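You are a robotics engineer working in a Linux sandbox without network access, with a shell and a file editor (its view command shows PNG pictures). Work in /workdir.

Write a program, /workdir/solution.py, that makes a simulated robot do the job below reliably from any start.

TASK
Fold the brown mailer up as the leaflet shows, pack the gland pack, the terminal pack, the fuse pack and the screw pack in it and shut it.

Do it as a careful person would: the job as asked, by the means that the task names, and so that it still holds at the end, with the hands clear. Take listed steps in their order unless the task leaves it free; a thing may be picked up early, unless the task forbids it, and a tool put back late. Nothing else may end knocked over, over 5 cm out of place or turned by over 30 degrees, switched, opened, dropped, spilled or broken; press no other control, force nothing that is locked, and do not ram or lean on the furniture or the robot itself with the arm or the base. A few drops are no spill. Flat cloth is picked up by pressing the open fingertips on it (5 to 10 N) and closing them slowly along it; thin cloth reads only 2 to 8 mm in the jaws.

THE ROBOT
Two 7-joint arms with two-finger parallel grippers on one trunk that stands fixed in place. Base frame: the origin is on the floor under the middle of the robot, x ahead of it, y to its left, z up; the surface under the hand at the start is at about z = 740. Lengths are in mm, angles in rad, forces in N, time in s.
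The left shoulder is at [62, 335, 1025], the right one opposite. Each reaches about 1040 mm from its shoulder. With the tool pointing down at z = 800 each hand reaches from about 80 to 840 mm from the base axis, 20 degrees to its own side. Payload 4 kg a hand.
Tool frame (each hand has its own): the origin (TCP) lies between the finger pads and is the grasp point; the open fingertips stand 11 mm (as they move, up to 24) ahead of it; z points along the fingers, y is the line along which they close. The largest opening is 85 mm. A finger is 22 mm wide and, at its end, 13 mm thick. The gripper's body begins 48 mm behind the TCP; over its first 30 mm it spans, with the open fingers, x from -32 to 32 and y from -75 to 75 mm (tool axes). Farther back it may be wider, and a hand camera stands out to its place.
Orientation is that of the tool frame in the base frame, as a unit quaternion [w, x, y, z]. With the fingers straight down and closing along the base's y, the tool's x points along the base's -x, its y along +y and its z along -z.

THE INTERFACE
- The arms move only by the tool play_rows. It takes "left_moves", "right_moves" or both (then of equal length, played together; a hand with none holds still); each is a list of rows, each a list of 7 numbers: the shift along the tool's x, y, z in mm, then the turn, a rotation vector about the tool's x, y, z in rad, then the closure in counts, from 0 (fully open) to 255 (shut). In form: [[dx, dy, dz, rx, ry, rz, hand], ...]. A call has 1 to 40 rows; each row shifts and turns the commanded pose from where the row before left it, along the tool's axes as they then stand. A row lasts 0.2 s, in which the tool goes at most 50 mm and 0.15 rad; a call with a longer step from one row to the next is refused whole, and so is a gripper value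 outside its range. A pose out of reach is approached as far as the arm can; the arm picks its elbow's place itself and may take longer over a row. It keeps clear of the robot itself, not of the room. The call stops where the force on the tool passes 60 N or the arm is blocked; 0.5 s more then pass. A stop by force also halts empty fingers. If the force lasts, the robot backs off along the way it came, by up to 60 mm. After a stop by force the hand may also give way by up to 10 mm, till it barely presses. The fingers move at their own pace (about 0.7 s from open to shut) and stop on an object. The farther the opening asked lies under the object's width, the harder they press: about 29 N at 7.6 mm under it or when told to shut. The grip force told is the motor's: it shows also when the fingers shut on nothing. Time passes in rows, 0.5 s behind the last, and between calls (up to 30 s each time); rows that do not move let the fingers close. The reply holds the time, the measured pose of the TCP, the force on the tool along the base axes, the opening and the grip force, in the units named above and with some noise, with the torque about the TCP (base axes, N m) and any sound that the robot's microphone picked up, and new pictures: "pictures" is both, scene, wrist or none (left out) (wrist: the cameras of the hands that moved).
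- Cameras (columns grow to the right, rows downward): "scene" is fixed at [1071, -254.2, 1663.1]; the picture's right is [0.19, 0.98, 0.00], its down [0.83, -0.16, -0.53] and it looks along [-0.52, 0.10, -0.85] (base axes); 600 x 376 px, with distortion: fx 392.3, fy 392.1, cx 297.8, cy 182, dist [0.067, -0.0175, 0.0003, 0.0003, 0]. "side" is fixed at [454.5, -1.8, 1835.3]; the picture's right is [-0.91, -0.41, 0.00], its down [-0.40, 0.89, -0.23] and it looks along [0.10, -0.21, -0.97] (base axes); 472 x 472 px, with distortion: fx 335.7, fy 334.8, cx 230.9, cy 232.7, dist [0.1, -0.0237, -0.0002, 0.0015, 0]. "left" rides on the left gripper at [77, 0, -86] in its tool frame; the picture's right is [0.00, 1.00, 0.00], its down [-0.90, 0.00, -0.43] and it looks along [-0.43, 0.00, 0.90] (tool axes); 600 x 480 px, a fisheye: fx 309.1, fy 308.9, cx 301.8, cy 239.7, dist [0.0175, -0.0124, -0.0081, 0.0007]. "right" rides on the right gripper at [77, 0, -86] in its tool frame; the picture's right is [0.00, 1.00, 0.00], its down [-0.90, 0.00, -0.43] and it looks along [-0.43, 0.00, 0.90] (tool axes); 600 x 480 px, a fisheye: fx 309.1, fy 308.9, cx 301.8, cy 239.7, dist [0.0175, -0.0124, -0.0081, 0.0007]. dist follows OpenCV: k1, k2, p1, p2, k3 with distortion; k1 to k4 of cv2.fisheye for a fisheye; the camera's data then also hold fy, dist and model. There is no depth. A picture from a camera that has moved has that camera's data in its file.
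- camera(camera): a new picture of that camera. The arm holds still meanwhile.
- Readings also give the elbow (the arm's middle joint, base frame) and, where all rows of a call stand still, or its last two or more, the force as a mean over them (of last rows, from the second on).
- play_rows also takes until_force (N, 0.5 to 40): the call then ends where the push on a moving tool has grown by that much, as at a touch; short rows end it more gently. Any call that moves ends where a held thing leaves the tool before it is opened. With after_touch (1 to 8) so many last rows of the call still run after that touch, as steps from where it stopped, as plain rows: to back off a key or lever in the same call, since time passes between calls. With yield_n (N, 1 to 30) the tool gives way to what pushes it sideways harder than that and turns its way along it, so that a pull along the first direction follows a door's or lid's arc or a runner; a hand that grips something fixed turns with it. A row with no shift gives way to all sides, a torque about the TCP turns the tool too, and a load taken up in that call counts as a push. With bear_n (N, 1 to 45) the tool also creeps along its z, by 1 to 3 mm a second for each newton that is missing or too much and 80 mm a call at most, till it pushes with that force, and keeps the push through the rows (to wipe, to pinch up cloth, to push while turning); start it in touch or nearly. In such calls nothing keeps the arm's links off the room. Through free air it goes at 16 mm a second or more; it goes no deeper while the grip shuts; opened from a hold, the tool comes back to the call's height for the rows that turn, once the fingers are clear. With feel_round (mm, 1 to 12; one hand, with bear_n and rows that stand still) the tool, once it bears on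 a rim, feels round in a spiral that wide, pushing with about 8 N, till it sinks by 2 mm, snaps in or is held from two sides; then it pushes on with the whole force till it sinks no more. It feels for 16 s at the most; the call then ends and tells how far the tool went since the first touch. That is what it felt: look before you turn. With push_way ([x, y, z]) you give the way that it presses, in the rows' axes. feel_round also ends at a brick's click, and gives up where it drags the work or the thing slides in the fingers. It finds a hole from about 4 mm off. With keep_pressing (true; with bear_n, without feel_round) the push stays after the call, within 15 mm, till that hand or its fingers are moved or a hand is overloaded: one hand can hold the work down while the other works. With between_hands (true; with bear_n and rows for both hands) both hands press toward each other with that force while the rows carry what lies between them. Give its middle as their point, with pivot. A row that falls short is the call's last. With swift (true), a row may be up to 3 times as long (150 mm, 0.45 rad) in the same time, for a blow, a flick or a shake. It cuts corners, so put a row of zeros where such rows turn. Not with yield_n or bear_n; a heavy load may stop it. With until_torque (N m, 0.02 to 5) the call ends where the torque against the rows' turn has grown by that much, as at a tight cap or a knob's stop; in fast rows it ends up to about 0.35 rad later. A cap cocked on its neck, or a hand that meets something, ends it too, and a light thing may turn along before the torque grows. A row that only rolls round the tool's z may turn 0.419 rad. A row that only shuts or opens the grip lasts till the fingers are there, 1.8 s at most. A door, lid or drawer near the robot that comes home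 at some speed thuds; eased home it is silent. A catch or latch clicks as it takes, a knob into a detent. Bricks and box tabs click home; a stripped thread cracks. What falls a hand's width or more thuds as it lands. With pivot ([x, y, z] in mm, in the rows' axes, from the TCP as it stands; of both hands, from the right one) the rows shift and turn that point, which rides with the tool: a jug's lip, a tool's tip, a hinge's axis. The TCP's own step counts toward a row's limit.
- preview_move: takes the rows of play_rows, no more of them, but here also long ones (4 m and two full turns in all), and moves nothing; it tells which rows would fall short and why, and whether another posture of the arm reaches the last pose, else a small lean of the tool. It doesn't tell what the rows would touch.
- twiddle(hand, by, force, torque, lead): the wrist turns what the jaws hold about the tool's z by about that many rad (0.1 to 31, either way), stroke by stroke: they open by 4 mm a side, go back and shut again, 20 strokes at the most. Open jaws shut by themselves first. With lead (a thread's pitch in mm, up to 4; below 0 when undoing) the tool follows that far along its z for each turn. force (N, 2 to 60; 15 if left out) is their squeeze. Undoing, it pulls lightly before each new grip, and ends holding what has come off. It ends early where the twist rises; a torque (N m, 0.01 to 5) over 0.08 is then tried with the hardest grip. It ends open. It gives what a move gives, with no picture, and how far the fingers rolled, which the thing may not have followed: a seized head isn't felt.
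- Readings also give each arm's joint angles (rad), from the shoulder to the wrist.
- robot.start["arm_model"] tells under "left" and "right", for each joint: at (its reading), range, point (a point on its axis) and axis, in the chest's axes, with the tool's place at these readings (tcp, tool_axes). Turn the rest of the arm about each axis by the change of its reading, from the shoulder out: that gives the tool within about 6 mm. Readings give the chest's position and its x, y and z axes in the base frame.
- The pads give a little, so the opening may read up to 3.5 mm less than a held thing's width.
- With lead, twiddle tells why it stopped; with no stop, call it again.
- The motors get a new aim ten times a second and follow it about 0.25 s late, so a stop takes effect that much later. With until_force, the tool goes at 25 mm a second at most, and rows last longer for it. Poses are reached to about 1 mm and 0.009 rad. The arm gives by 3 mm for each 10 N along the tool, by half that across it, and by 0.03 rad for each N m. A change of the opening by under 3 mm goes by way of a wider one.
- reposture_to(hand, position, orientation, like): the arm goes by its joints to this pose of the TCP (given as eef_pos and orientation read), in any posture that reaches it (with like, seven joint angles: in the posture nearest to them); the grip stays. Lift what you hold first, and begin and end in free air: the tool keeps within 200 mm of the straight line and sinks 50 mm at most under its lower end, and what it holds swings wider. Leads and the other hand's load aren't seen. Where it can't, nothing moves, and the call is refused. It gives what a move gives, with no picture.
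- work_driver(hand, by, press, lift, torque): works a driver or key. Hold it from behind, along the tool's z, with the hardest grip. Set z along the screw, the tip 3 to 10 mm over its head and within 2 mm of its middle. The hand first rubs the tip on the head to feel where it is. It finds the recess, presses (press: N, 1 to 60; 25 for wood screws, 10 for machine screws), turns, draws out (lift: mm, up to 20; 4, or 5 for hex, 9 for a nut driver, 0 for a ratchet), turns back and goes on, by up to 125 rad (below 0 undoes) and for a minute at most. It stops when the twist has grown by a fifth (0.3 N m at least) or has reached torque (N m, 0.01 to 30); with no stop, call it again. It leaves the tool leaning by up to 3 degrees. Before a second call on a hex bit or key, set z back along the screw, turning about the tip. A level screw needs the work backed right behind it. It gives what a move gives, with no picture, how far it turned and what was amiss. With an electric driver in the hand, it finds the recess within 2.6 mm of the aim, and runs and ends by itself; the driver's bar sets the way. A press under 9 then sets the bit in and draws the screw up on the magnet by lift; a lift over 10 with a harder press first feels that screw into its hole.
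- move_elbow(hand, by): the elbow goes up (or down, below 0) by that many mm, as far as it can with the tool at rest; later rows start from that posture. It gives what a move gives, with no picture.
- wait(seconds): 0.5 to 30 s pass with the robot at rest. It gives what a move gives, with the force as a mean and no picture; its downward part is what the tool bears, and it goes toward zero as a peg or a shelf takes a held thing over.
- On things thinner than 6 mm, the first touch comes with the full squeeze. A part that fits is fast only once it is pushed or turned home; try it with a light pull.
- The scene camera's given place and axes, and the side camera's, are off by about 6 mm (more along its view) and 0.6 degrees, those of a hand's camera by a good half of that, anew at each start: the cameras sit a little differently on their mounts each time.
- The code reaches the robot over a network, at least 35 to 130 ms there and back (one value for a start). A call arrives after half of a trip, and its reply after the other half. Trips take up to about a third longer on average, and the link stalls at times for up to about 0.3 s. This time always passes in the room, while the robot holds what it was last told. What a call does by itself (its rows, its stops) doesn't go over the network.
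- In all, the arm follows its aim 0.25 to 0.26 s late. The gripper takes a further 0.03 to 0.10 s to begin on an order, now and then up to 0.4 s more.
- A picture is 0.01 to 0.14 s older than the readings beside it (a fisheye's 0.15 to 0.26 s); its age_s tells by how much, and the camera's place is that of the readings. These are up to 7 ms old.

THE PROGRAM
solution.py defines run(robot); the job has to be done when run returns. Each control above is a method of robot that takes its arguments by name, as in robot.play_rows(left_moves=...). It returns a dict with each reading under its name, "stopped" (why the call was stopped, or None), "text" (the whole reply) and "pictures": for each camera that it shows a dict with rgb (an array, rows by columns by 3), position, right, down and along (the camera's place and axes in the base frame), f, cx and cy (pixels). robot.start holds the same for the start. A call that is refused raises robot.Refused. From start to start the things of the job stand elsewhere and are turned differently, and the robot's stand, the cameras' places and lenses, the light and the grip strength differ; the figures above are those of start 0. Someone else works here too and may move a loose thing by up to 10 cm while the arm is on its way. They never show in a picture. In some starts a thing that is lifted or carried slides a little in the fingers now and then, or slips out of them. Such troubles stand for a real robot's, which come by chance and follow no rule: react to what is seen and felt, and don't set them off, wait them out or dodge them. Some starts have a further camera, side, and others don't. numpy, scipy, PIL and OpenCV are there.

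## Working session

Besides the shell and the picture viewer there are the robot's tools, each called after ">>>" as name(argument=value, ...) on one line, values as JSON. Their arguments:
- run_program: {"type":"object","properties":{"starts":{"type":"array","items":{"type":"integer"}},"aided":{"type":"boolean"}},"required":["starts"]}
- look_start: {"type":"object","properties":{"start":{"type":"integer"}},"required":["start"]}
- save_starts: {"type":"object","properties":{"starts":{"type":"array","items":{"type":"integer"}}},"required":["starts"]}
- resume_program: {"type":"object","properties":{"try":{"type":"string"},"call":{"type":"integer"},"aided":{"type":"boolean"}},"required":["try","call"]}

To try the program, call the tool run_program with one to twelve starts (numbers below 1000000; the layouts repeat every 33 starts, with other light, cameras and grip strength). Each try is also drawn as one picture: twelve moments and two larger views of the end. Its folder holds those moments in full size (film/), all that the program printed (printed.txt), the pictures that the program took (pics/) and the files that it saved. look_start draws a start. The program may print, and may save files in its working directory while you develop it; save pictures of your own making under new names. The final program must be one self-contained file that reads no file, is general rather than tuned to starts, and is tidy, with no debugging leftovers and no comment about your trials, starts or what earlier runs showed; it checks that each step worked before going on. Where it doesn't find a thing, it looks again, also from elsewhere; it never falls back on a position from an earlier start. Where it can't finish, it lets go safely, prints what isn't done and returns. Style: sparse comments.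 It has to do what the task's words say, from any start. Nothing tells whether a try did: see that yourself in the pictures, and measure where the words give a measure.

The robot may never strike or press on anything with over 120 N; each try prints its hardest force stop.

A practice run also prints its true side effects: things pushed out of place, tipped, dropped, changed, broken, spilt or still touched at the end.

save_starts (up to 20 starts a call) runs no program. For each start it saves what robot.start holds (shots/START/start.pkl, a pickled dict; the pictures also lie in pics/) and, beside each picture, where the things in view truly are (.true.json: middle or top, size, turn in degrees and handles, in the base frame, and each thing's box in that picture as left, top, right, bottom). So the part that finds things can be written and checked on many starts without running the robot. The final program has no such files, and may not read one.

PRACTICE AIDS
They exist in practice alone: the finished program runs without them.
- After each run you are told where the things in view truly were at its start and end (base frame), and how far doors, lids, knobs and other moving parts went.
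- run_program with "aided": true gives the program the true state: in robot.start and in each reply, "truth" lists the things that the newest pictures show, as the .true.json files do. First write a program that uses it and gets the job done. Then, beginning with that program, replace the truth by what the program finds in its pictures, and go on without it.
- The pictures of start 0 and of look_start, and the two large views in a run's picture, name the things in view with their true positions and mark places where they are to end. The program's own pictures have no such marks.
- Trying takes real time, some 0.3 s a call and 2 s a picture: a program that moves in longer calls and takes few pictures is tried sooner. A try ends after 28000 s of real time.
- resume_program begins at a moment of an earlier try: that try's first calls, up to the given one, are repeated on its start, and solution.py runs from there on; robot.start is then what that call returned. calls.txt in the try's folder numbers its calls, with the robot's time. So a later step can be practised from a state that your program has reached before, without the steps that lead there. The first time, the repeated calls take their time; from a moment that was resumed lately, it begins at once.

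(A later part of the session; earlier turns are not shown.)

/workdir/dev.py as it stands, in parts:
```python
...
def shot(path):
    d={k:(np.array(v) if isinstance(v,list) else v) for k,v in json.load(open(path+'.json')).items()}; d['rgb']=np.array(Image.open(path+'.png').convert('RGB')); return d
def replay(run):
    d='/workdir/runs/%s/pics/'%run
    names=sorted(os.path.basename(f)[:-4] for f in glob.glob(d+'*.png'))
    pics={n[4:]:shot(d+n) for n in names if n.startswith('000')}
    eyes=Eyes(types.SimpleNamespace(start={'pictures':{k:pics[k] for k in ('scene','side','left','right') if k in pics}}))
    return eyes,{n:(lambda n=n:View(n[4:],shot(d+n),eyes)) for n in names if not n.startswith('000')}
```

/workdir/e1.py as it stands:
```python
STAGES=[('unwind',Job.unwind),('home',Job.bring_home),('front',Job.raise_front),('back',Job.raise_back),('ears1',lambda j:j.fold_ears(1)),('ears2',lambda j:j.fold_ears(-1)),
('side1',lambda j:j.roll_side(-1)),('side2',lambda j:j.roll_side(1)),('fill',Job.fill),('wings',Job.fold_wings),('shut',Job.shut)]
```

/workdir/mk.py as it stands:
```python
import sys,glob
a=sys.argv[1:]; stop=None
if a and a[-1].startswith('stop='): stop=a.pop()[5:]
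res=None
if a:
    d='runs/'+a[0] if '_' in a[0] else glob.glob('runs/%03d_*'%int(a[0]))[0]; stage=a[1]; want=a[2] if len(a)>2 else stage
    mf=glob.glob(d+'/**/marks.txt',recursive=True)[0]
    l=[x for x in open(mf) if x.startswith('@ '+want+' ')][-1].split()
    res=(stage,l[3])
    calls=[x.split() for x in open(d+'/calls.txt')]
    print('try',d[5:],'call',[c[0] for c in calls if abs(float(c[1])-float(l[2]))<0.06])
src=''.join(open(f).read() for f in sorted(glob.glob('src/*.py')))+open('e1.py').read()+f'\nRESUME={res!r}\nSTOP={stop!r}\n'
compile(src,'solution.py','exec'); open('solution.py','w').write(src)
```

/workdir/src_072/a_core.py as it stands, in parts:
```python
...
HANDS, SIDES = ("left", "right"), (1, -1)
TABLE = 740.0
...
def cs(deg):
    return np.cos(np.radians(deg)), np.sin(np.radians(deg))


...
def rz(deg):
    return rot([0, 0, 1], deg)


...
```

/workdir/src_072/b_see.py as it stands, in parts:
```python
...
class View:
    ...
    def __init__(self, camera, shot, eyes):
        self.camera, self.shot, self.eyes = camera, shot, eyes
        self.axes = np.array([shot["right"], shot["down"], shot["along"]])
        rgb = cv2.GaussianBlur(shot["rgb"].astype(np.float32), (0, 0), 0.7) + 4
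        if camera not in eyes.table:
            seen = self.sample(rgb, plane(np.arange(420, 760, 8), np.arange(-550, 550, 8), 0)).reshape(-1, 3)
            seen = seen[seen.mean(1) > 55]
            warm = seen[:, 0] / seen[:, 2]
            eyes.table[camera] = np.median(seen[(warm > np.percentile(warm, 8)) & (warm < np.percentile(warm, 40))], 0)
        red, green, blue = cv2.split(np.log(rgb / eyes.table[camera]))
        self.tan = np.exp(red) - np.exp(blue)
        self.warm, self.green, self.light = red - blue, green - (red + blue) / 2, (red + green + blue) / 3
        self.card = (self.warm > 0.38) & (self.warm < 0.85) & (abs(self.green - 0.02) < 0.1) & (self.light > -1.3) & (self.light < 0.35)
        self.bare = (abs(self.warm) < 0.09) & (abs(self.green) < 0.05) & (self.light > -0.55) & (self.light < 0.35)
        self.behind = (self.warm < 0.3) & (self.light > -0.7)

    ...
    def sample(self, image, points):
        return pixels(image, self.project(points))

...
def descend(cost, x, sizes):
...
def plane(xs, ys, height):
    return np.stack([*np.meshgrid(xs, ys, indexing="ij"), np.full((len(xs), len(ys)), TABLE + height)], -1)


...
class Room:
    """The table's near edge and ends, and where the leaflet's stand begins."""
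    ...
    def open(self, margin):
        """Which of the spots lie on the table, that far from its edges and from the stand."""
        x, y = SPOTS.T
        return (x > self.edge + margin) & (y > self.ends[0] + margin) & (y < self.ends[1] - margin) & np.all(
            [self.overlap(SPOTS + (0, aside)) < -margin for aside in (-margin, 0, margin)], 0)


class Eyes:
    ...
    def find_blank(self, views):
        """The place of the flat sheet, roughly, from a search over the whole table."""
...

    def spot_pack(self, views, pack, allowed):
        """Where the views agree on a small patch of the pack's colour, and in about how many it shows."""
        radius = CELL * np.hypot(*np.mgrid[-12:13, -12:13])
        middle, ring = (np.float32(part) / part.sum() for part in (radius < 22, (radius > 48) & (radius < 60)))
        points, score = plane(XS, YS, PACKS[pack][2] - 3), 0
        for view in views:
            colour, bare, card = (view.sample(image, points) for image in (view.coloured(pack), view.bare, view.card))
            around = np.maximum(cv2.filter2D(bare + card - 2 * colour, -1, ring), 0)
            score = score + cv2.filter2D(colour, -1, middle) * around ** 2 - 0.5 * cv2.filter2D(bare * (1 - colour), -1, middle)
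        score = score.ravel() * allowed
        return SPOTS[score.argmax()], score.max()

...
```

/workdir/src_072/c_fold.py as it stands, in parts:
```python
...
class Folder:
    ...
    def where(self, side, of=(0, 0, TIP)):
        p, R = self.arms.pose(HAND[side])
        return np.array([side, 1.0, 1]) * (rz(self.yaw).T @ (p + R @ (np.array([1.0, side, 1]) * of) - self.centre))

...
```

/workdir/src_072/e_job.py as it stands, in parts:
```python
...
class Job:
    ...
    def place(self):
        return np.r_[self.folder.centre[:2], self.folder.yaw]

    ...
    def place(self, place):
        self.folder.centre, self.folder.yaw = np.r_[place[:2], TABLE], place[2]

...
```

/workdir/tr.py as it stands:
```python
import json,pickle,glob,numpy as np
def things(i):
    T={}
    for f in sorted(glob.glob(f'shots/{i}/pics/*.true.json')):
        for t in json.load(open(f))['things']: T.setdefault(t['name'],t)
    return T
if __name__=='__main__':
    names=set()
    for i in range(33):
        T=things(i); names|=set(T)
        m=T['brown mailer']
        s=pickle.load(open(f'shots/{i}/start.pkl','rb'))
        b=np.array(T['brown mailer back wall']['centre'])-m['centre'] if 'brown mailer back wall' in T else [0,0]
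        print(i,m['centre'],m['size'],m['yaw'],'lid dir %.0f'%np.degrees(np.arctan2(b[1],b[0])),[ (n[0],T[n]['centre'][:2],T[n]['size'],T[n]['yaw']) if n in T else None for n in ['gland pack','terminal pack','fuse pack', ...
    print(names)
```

View /workdir/v/a.png

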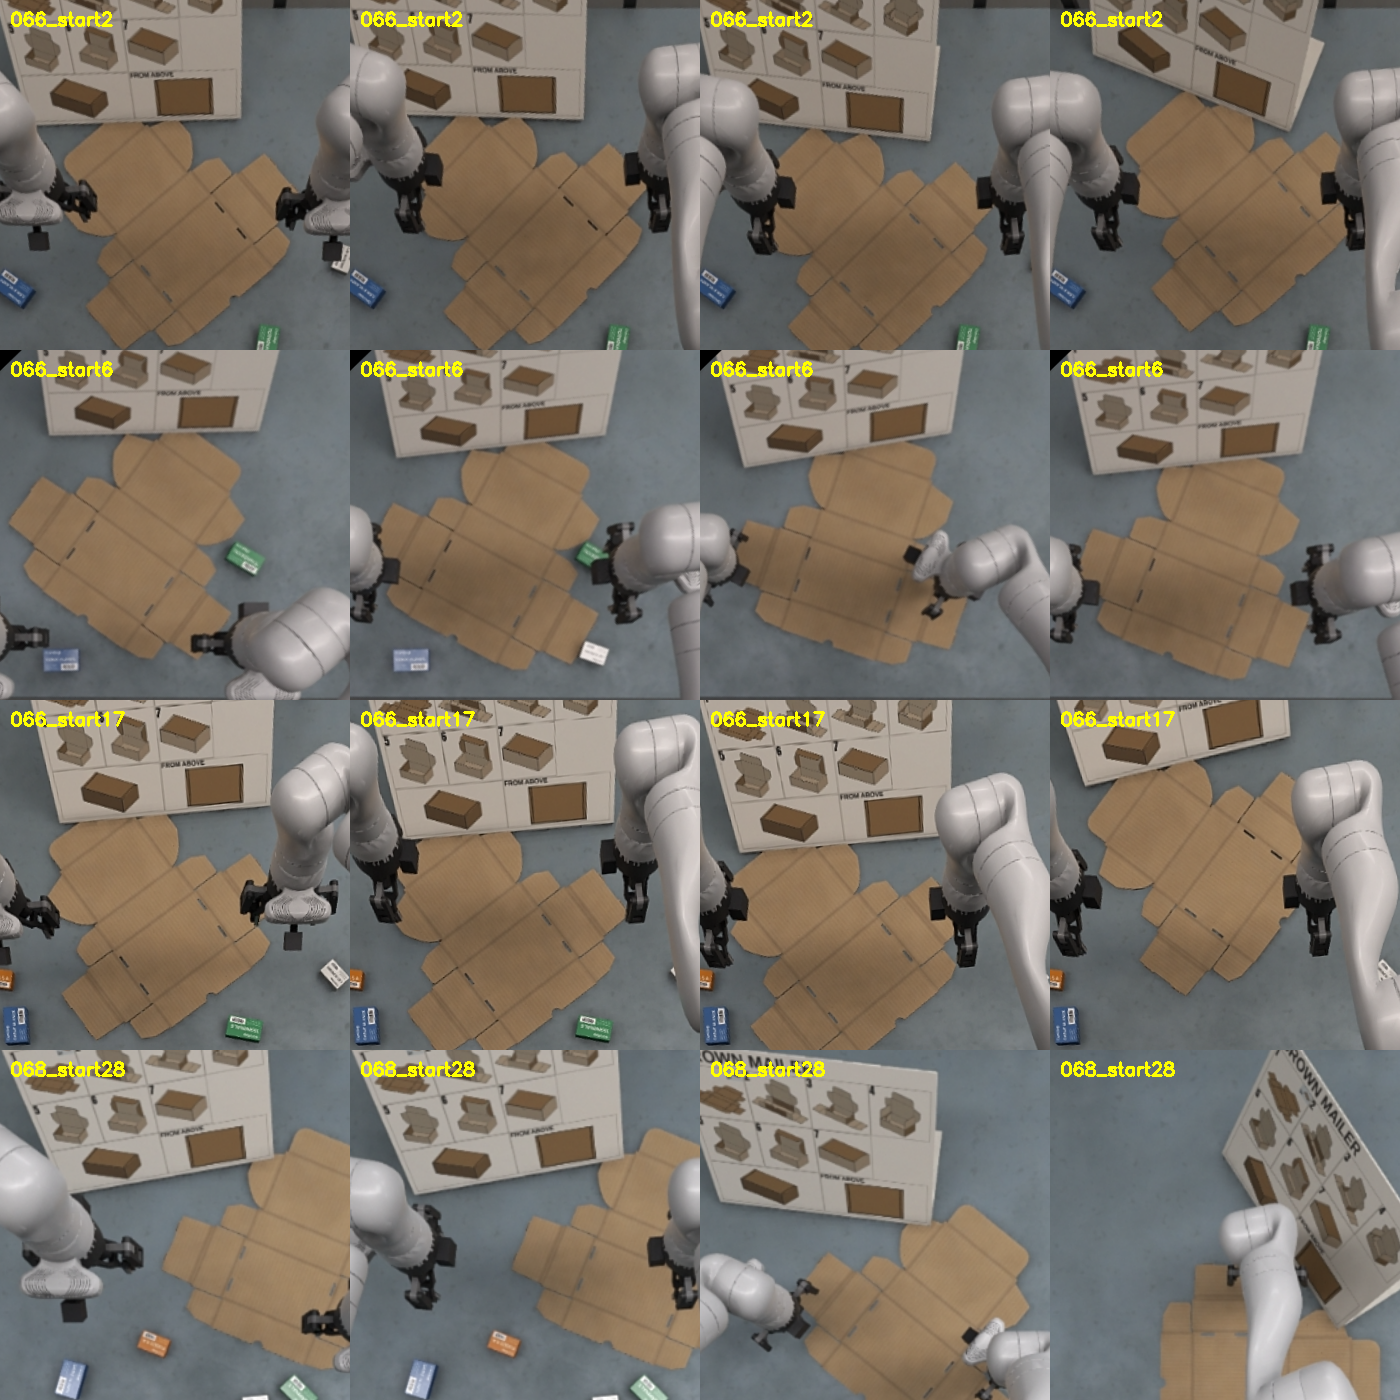

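```bash
cd /workdir && cat > t20.py <<'E'
from dev import *
import sys
W=[]
for run in ('066_start2','067_start23','068_start1','062_start27'):
    e,P=replay(run); N=[n for n in P if 8<=int(n[:3])<=16]
    V=[P[n]() for n in N]; V=[V[0],V[2],V[4]]
    row=[]
    for v in V:
        paper=(v.light>0.0)&(abs(v.warm-.2)<.17)&(abs(v.green)<.06)
        im=v.shot['rgb'].copy(); m=np.uint8(np.dstack([v.card,paper,v.bare&~paper])*200)
        row+=[cv2.resize(im,(240,192)),cv2.resize(m,(240,192))]
    W.append(np.hstack(row))
Image.fromarray(np.vstack(W)).save('v/a.png')
for i in range(33):
    l=things(i).get('leaflet')
    if l: print(i,l['centre'],l['yaw'],l['size'],end='; ')
E
python3 t20.py
```

```text
(no output)
```

View /workdir/v/a.png

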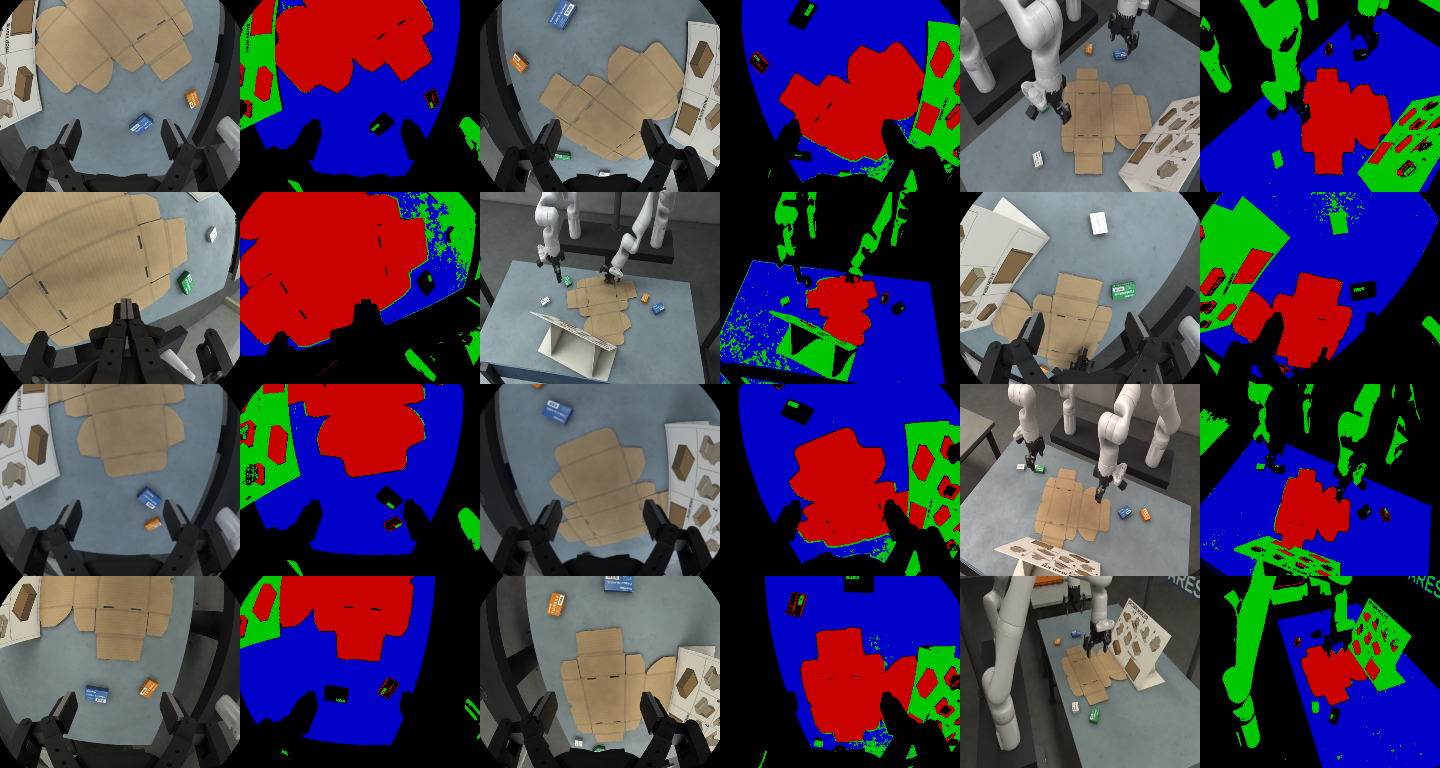

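```bash
cd /workdir && python3 - <<'E'
def sub(f,a,b,n=1):
    s=open(f).read(); assert s.count(a)>=1,(f,a); open(f,'w').write(s.replace(a,b) if n==0 else s.replace(a,b,n))
B='src/b_see.py'
sub(B,'''    def spot_pack(self''','''    def find_leaflet(self, views, near):
        """The middle of the leaflet's foot, and the way that it is turned."""
        across, up = (part.ravel() for part in np.meshgrid(np.arange(-266.0, 267, 4), np.arange(-42.0, 130, 4)))
        points = np.c_[np.where(up > 0, up * cs(55)[0], up), across, np.maximum(up, 0) * cs(55)[1]].reshape(-1, 134, 3)
        face = ((up > 0) & (abs(across) < 210)).reshape(-1, 134)
        masks = [(view, np.float32(view.paper & ~view.bare), np.float32(view.bare)) for view in views if view.camera in HANDS]

        def cost(place):
            at = points @ rz(place[2]).T + (*place[:2], TABLE)
            return sum((view.sample(paper, at) * (1 - 2 * face) + view.sample(bare, at) * face).sum() for view, paper, bare in masks)

        sizes = np.outer((40, 40, 20, 20, 10, 10, 5, 5, 2.5, 2.5, 1), (0.6, 1.5, 0.2))
        return min((descend(cost, np.array(place, float), sizes) for place in near), key=cost)

    def spot_pack(self''')
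sub(B,'''        self.behind =''','''        self.paper = (self.light > 0) & (abs(self.warm - 0.2) < 0.17) & (abs(self.green) < 0.06)
        self.behind =''')
E
cat > t21.py <<'E'
from dev import *
import sys,time
W=[]
for run in ('066_start2','066_start6','066_start17','068_start1','062_start27','068_start28','062_start30','071_start4','071_start12'):
    e,P=replay(run); N=[n for n in P if 8<=int(n[:3])<=16]
    V=[P[n]() for n in N]; t=time.time(); b=e.find_blank(V); room=Room(V,b)
    l=e.find_leaflet(V,[(room.stand+20,y,0) for y in (-120,120)]); print(run,b,l,'centre',l[:2]+96.5*np.array(cs(l[2])),'%.1f'%(time.time()-t))
    v=V[-1]; G=plane(np.arange(1050,350,-2),np.arange(400,-400,-2),2)
    im=np.uint8(np.dstack([v.sample(v.shot['rgb'][...,c],G) for c in range(3)]))
    E=np.array([(0,210,0),(0,-210,0)])@rz(l[2]).T+(*l[:2],0); px=lambda P:np.int32(np.c_[400-P[:,1],1050-P[:,0]]*.5)
    cv2.polylines(im,[px(E)],0,(255,0,0)); W.append(im)
Image.fromarray(np.vstack([np.hstack(W[k:k+3]) for k in (0,3,6)])).save('v/a.png')
E
python3 t21.py
```

```text
066_start2 [554. -42. 316.] [810.6  82.5  -0.2] centre [907.1   82.16] 1.8
066_start6 [584.  96. 240.] [859.    54.75   7.  ] centre [954.78  66.51] 1.6
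066_start17 [536.   6. 308.] [797.4  22.5   8.7] centre [892.79  37.1 ] 1.7
068_start1 [ 596. -138.   16.] [779.6  -20.25   9.5 ] centre [874.78  -4.32] 1.9
062_start27 [542. -60. 272.] [787.6 -90.    1.7] centre [884.06 -87.14] 1.8
068_start28 [ 584. -216.  248.] [808.4    5.25   9.8 ] centre [903.49  21.68] 1.9
062_start30 [ 584. -102.  252.] [855.   -33.75  -5.2 ] centre [951.1 -42.5] 1.9
071_start4 [ 446. -102.  280.] [ 829.  -150.     6.8] centre [ 924.82 -138.57] 1.9
071_start12 [386.  60. 248.] [810.4 -45.   -1.5] centre [906.87 -47.53] 1.8
```

View /workdir/v/a.png

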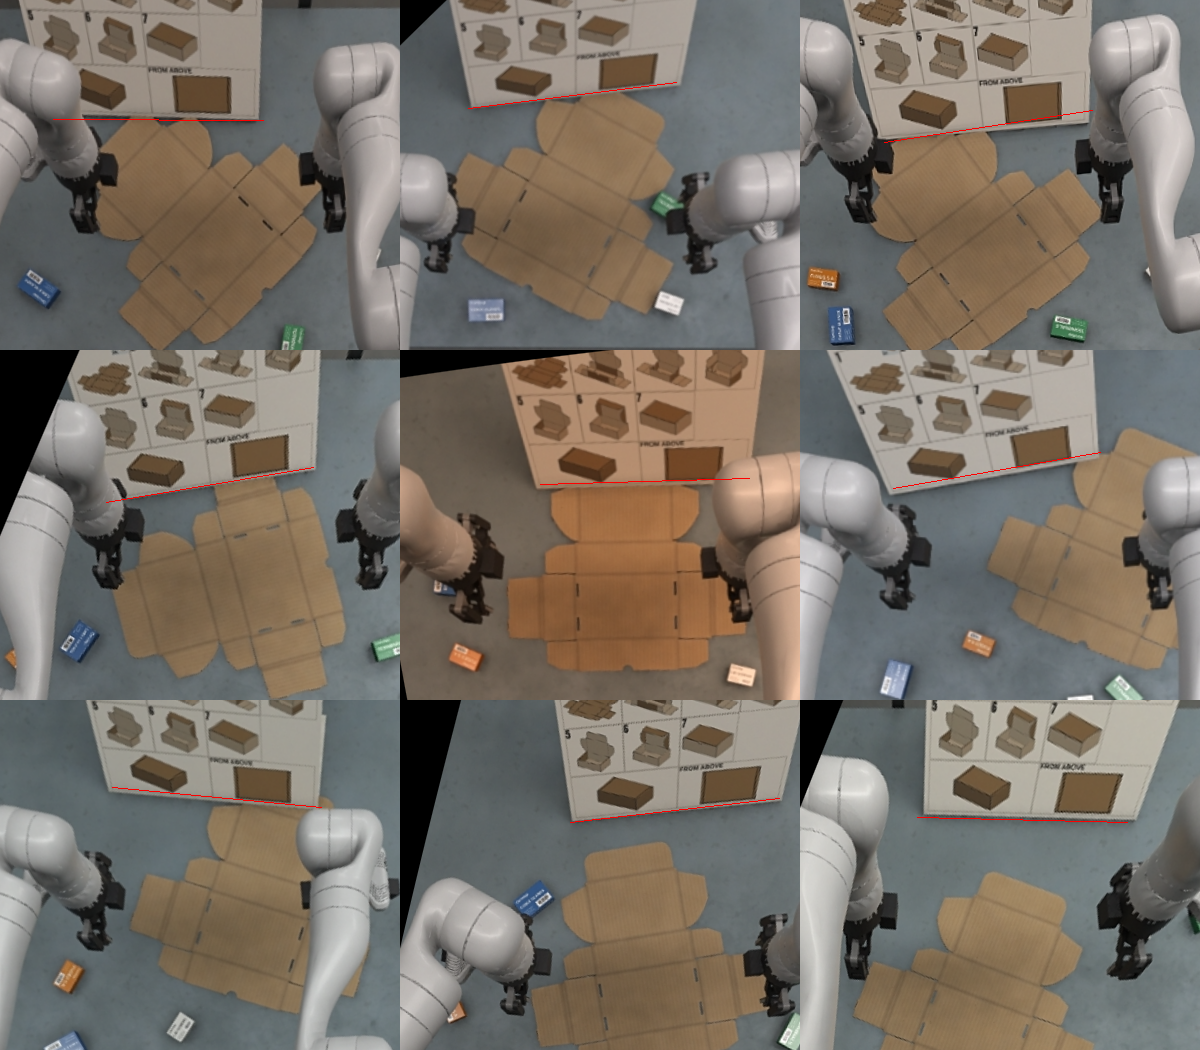

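```bash
cd /workdir && ls && wc -l src/*.py e1.py mk.py
```

```text
cam.py
dev.py
e1.py
e_main.py
fitc.py
geo.py
kin.py
lib.py
lib0.py
mk.py
pics
runs
sheet.py
shots
solution.py
src
src_059
src_067
src_070
src_071
src_072
start0
t10.py
t11.py
t12.py
t13.py
t14.py
t15.py
t16.py
t17.py
t18.py
t19.py
t2.py
t20.py
t21.py
t3.py
t4.py
t5.py
t6.py
t7.py
t8.py
t9.py
tr.py
v
  133 src/a_core.py
  319 src/b_see.py
  321 src/c_fold.py
   64 src/d_pack.py
  380 src/e_job.py
   62 src/z_dev.py
    2 e1.py
   13 mk.py
 1294 total
```

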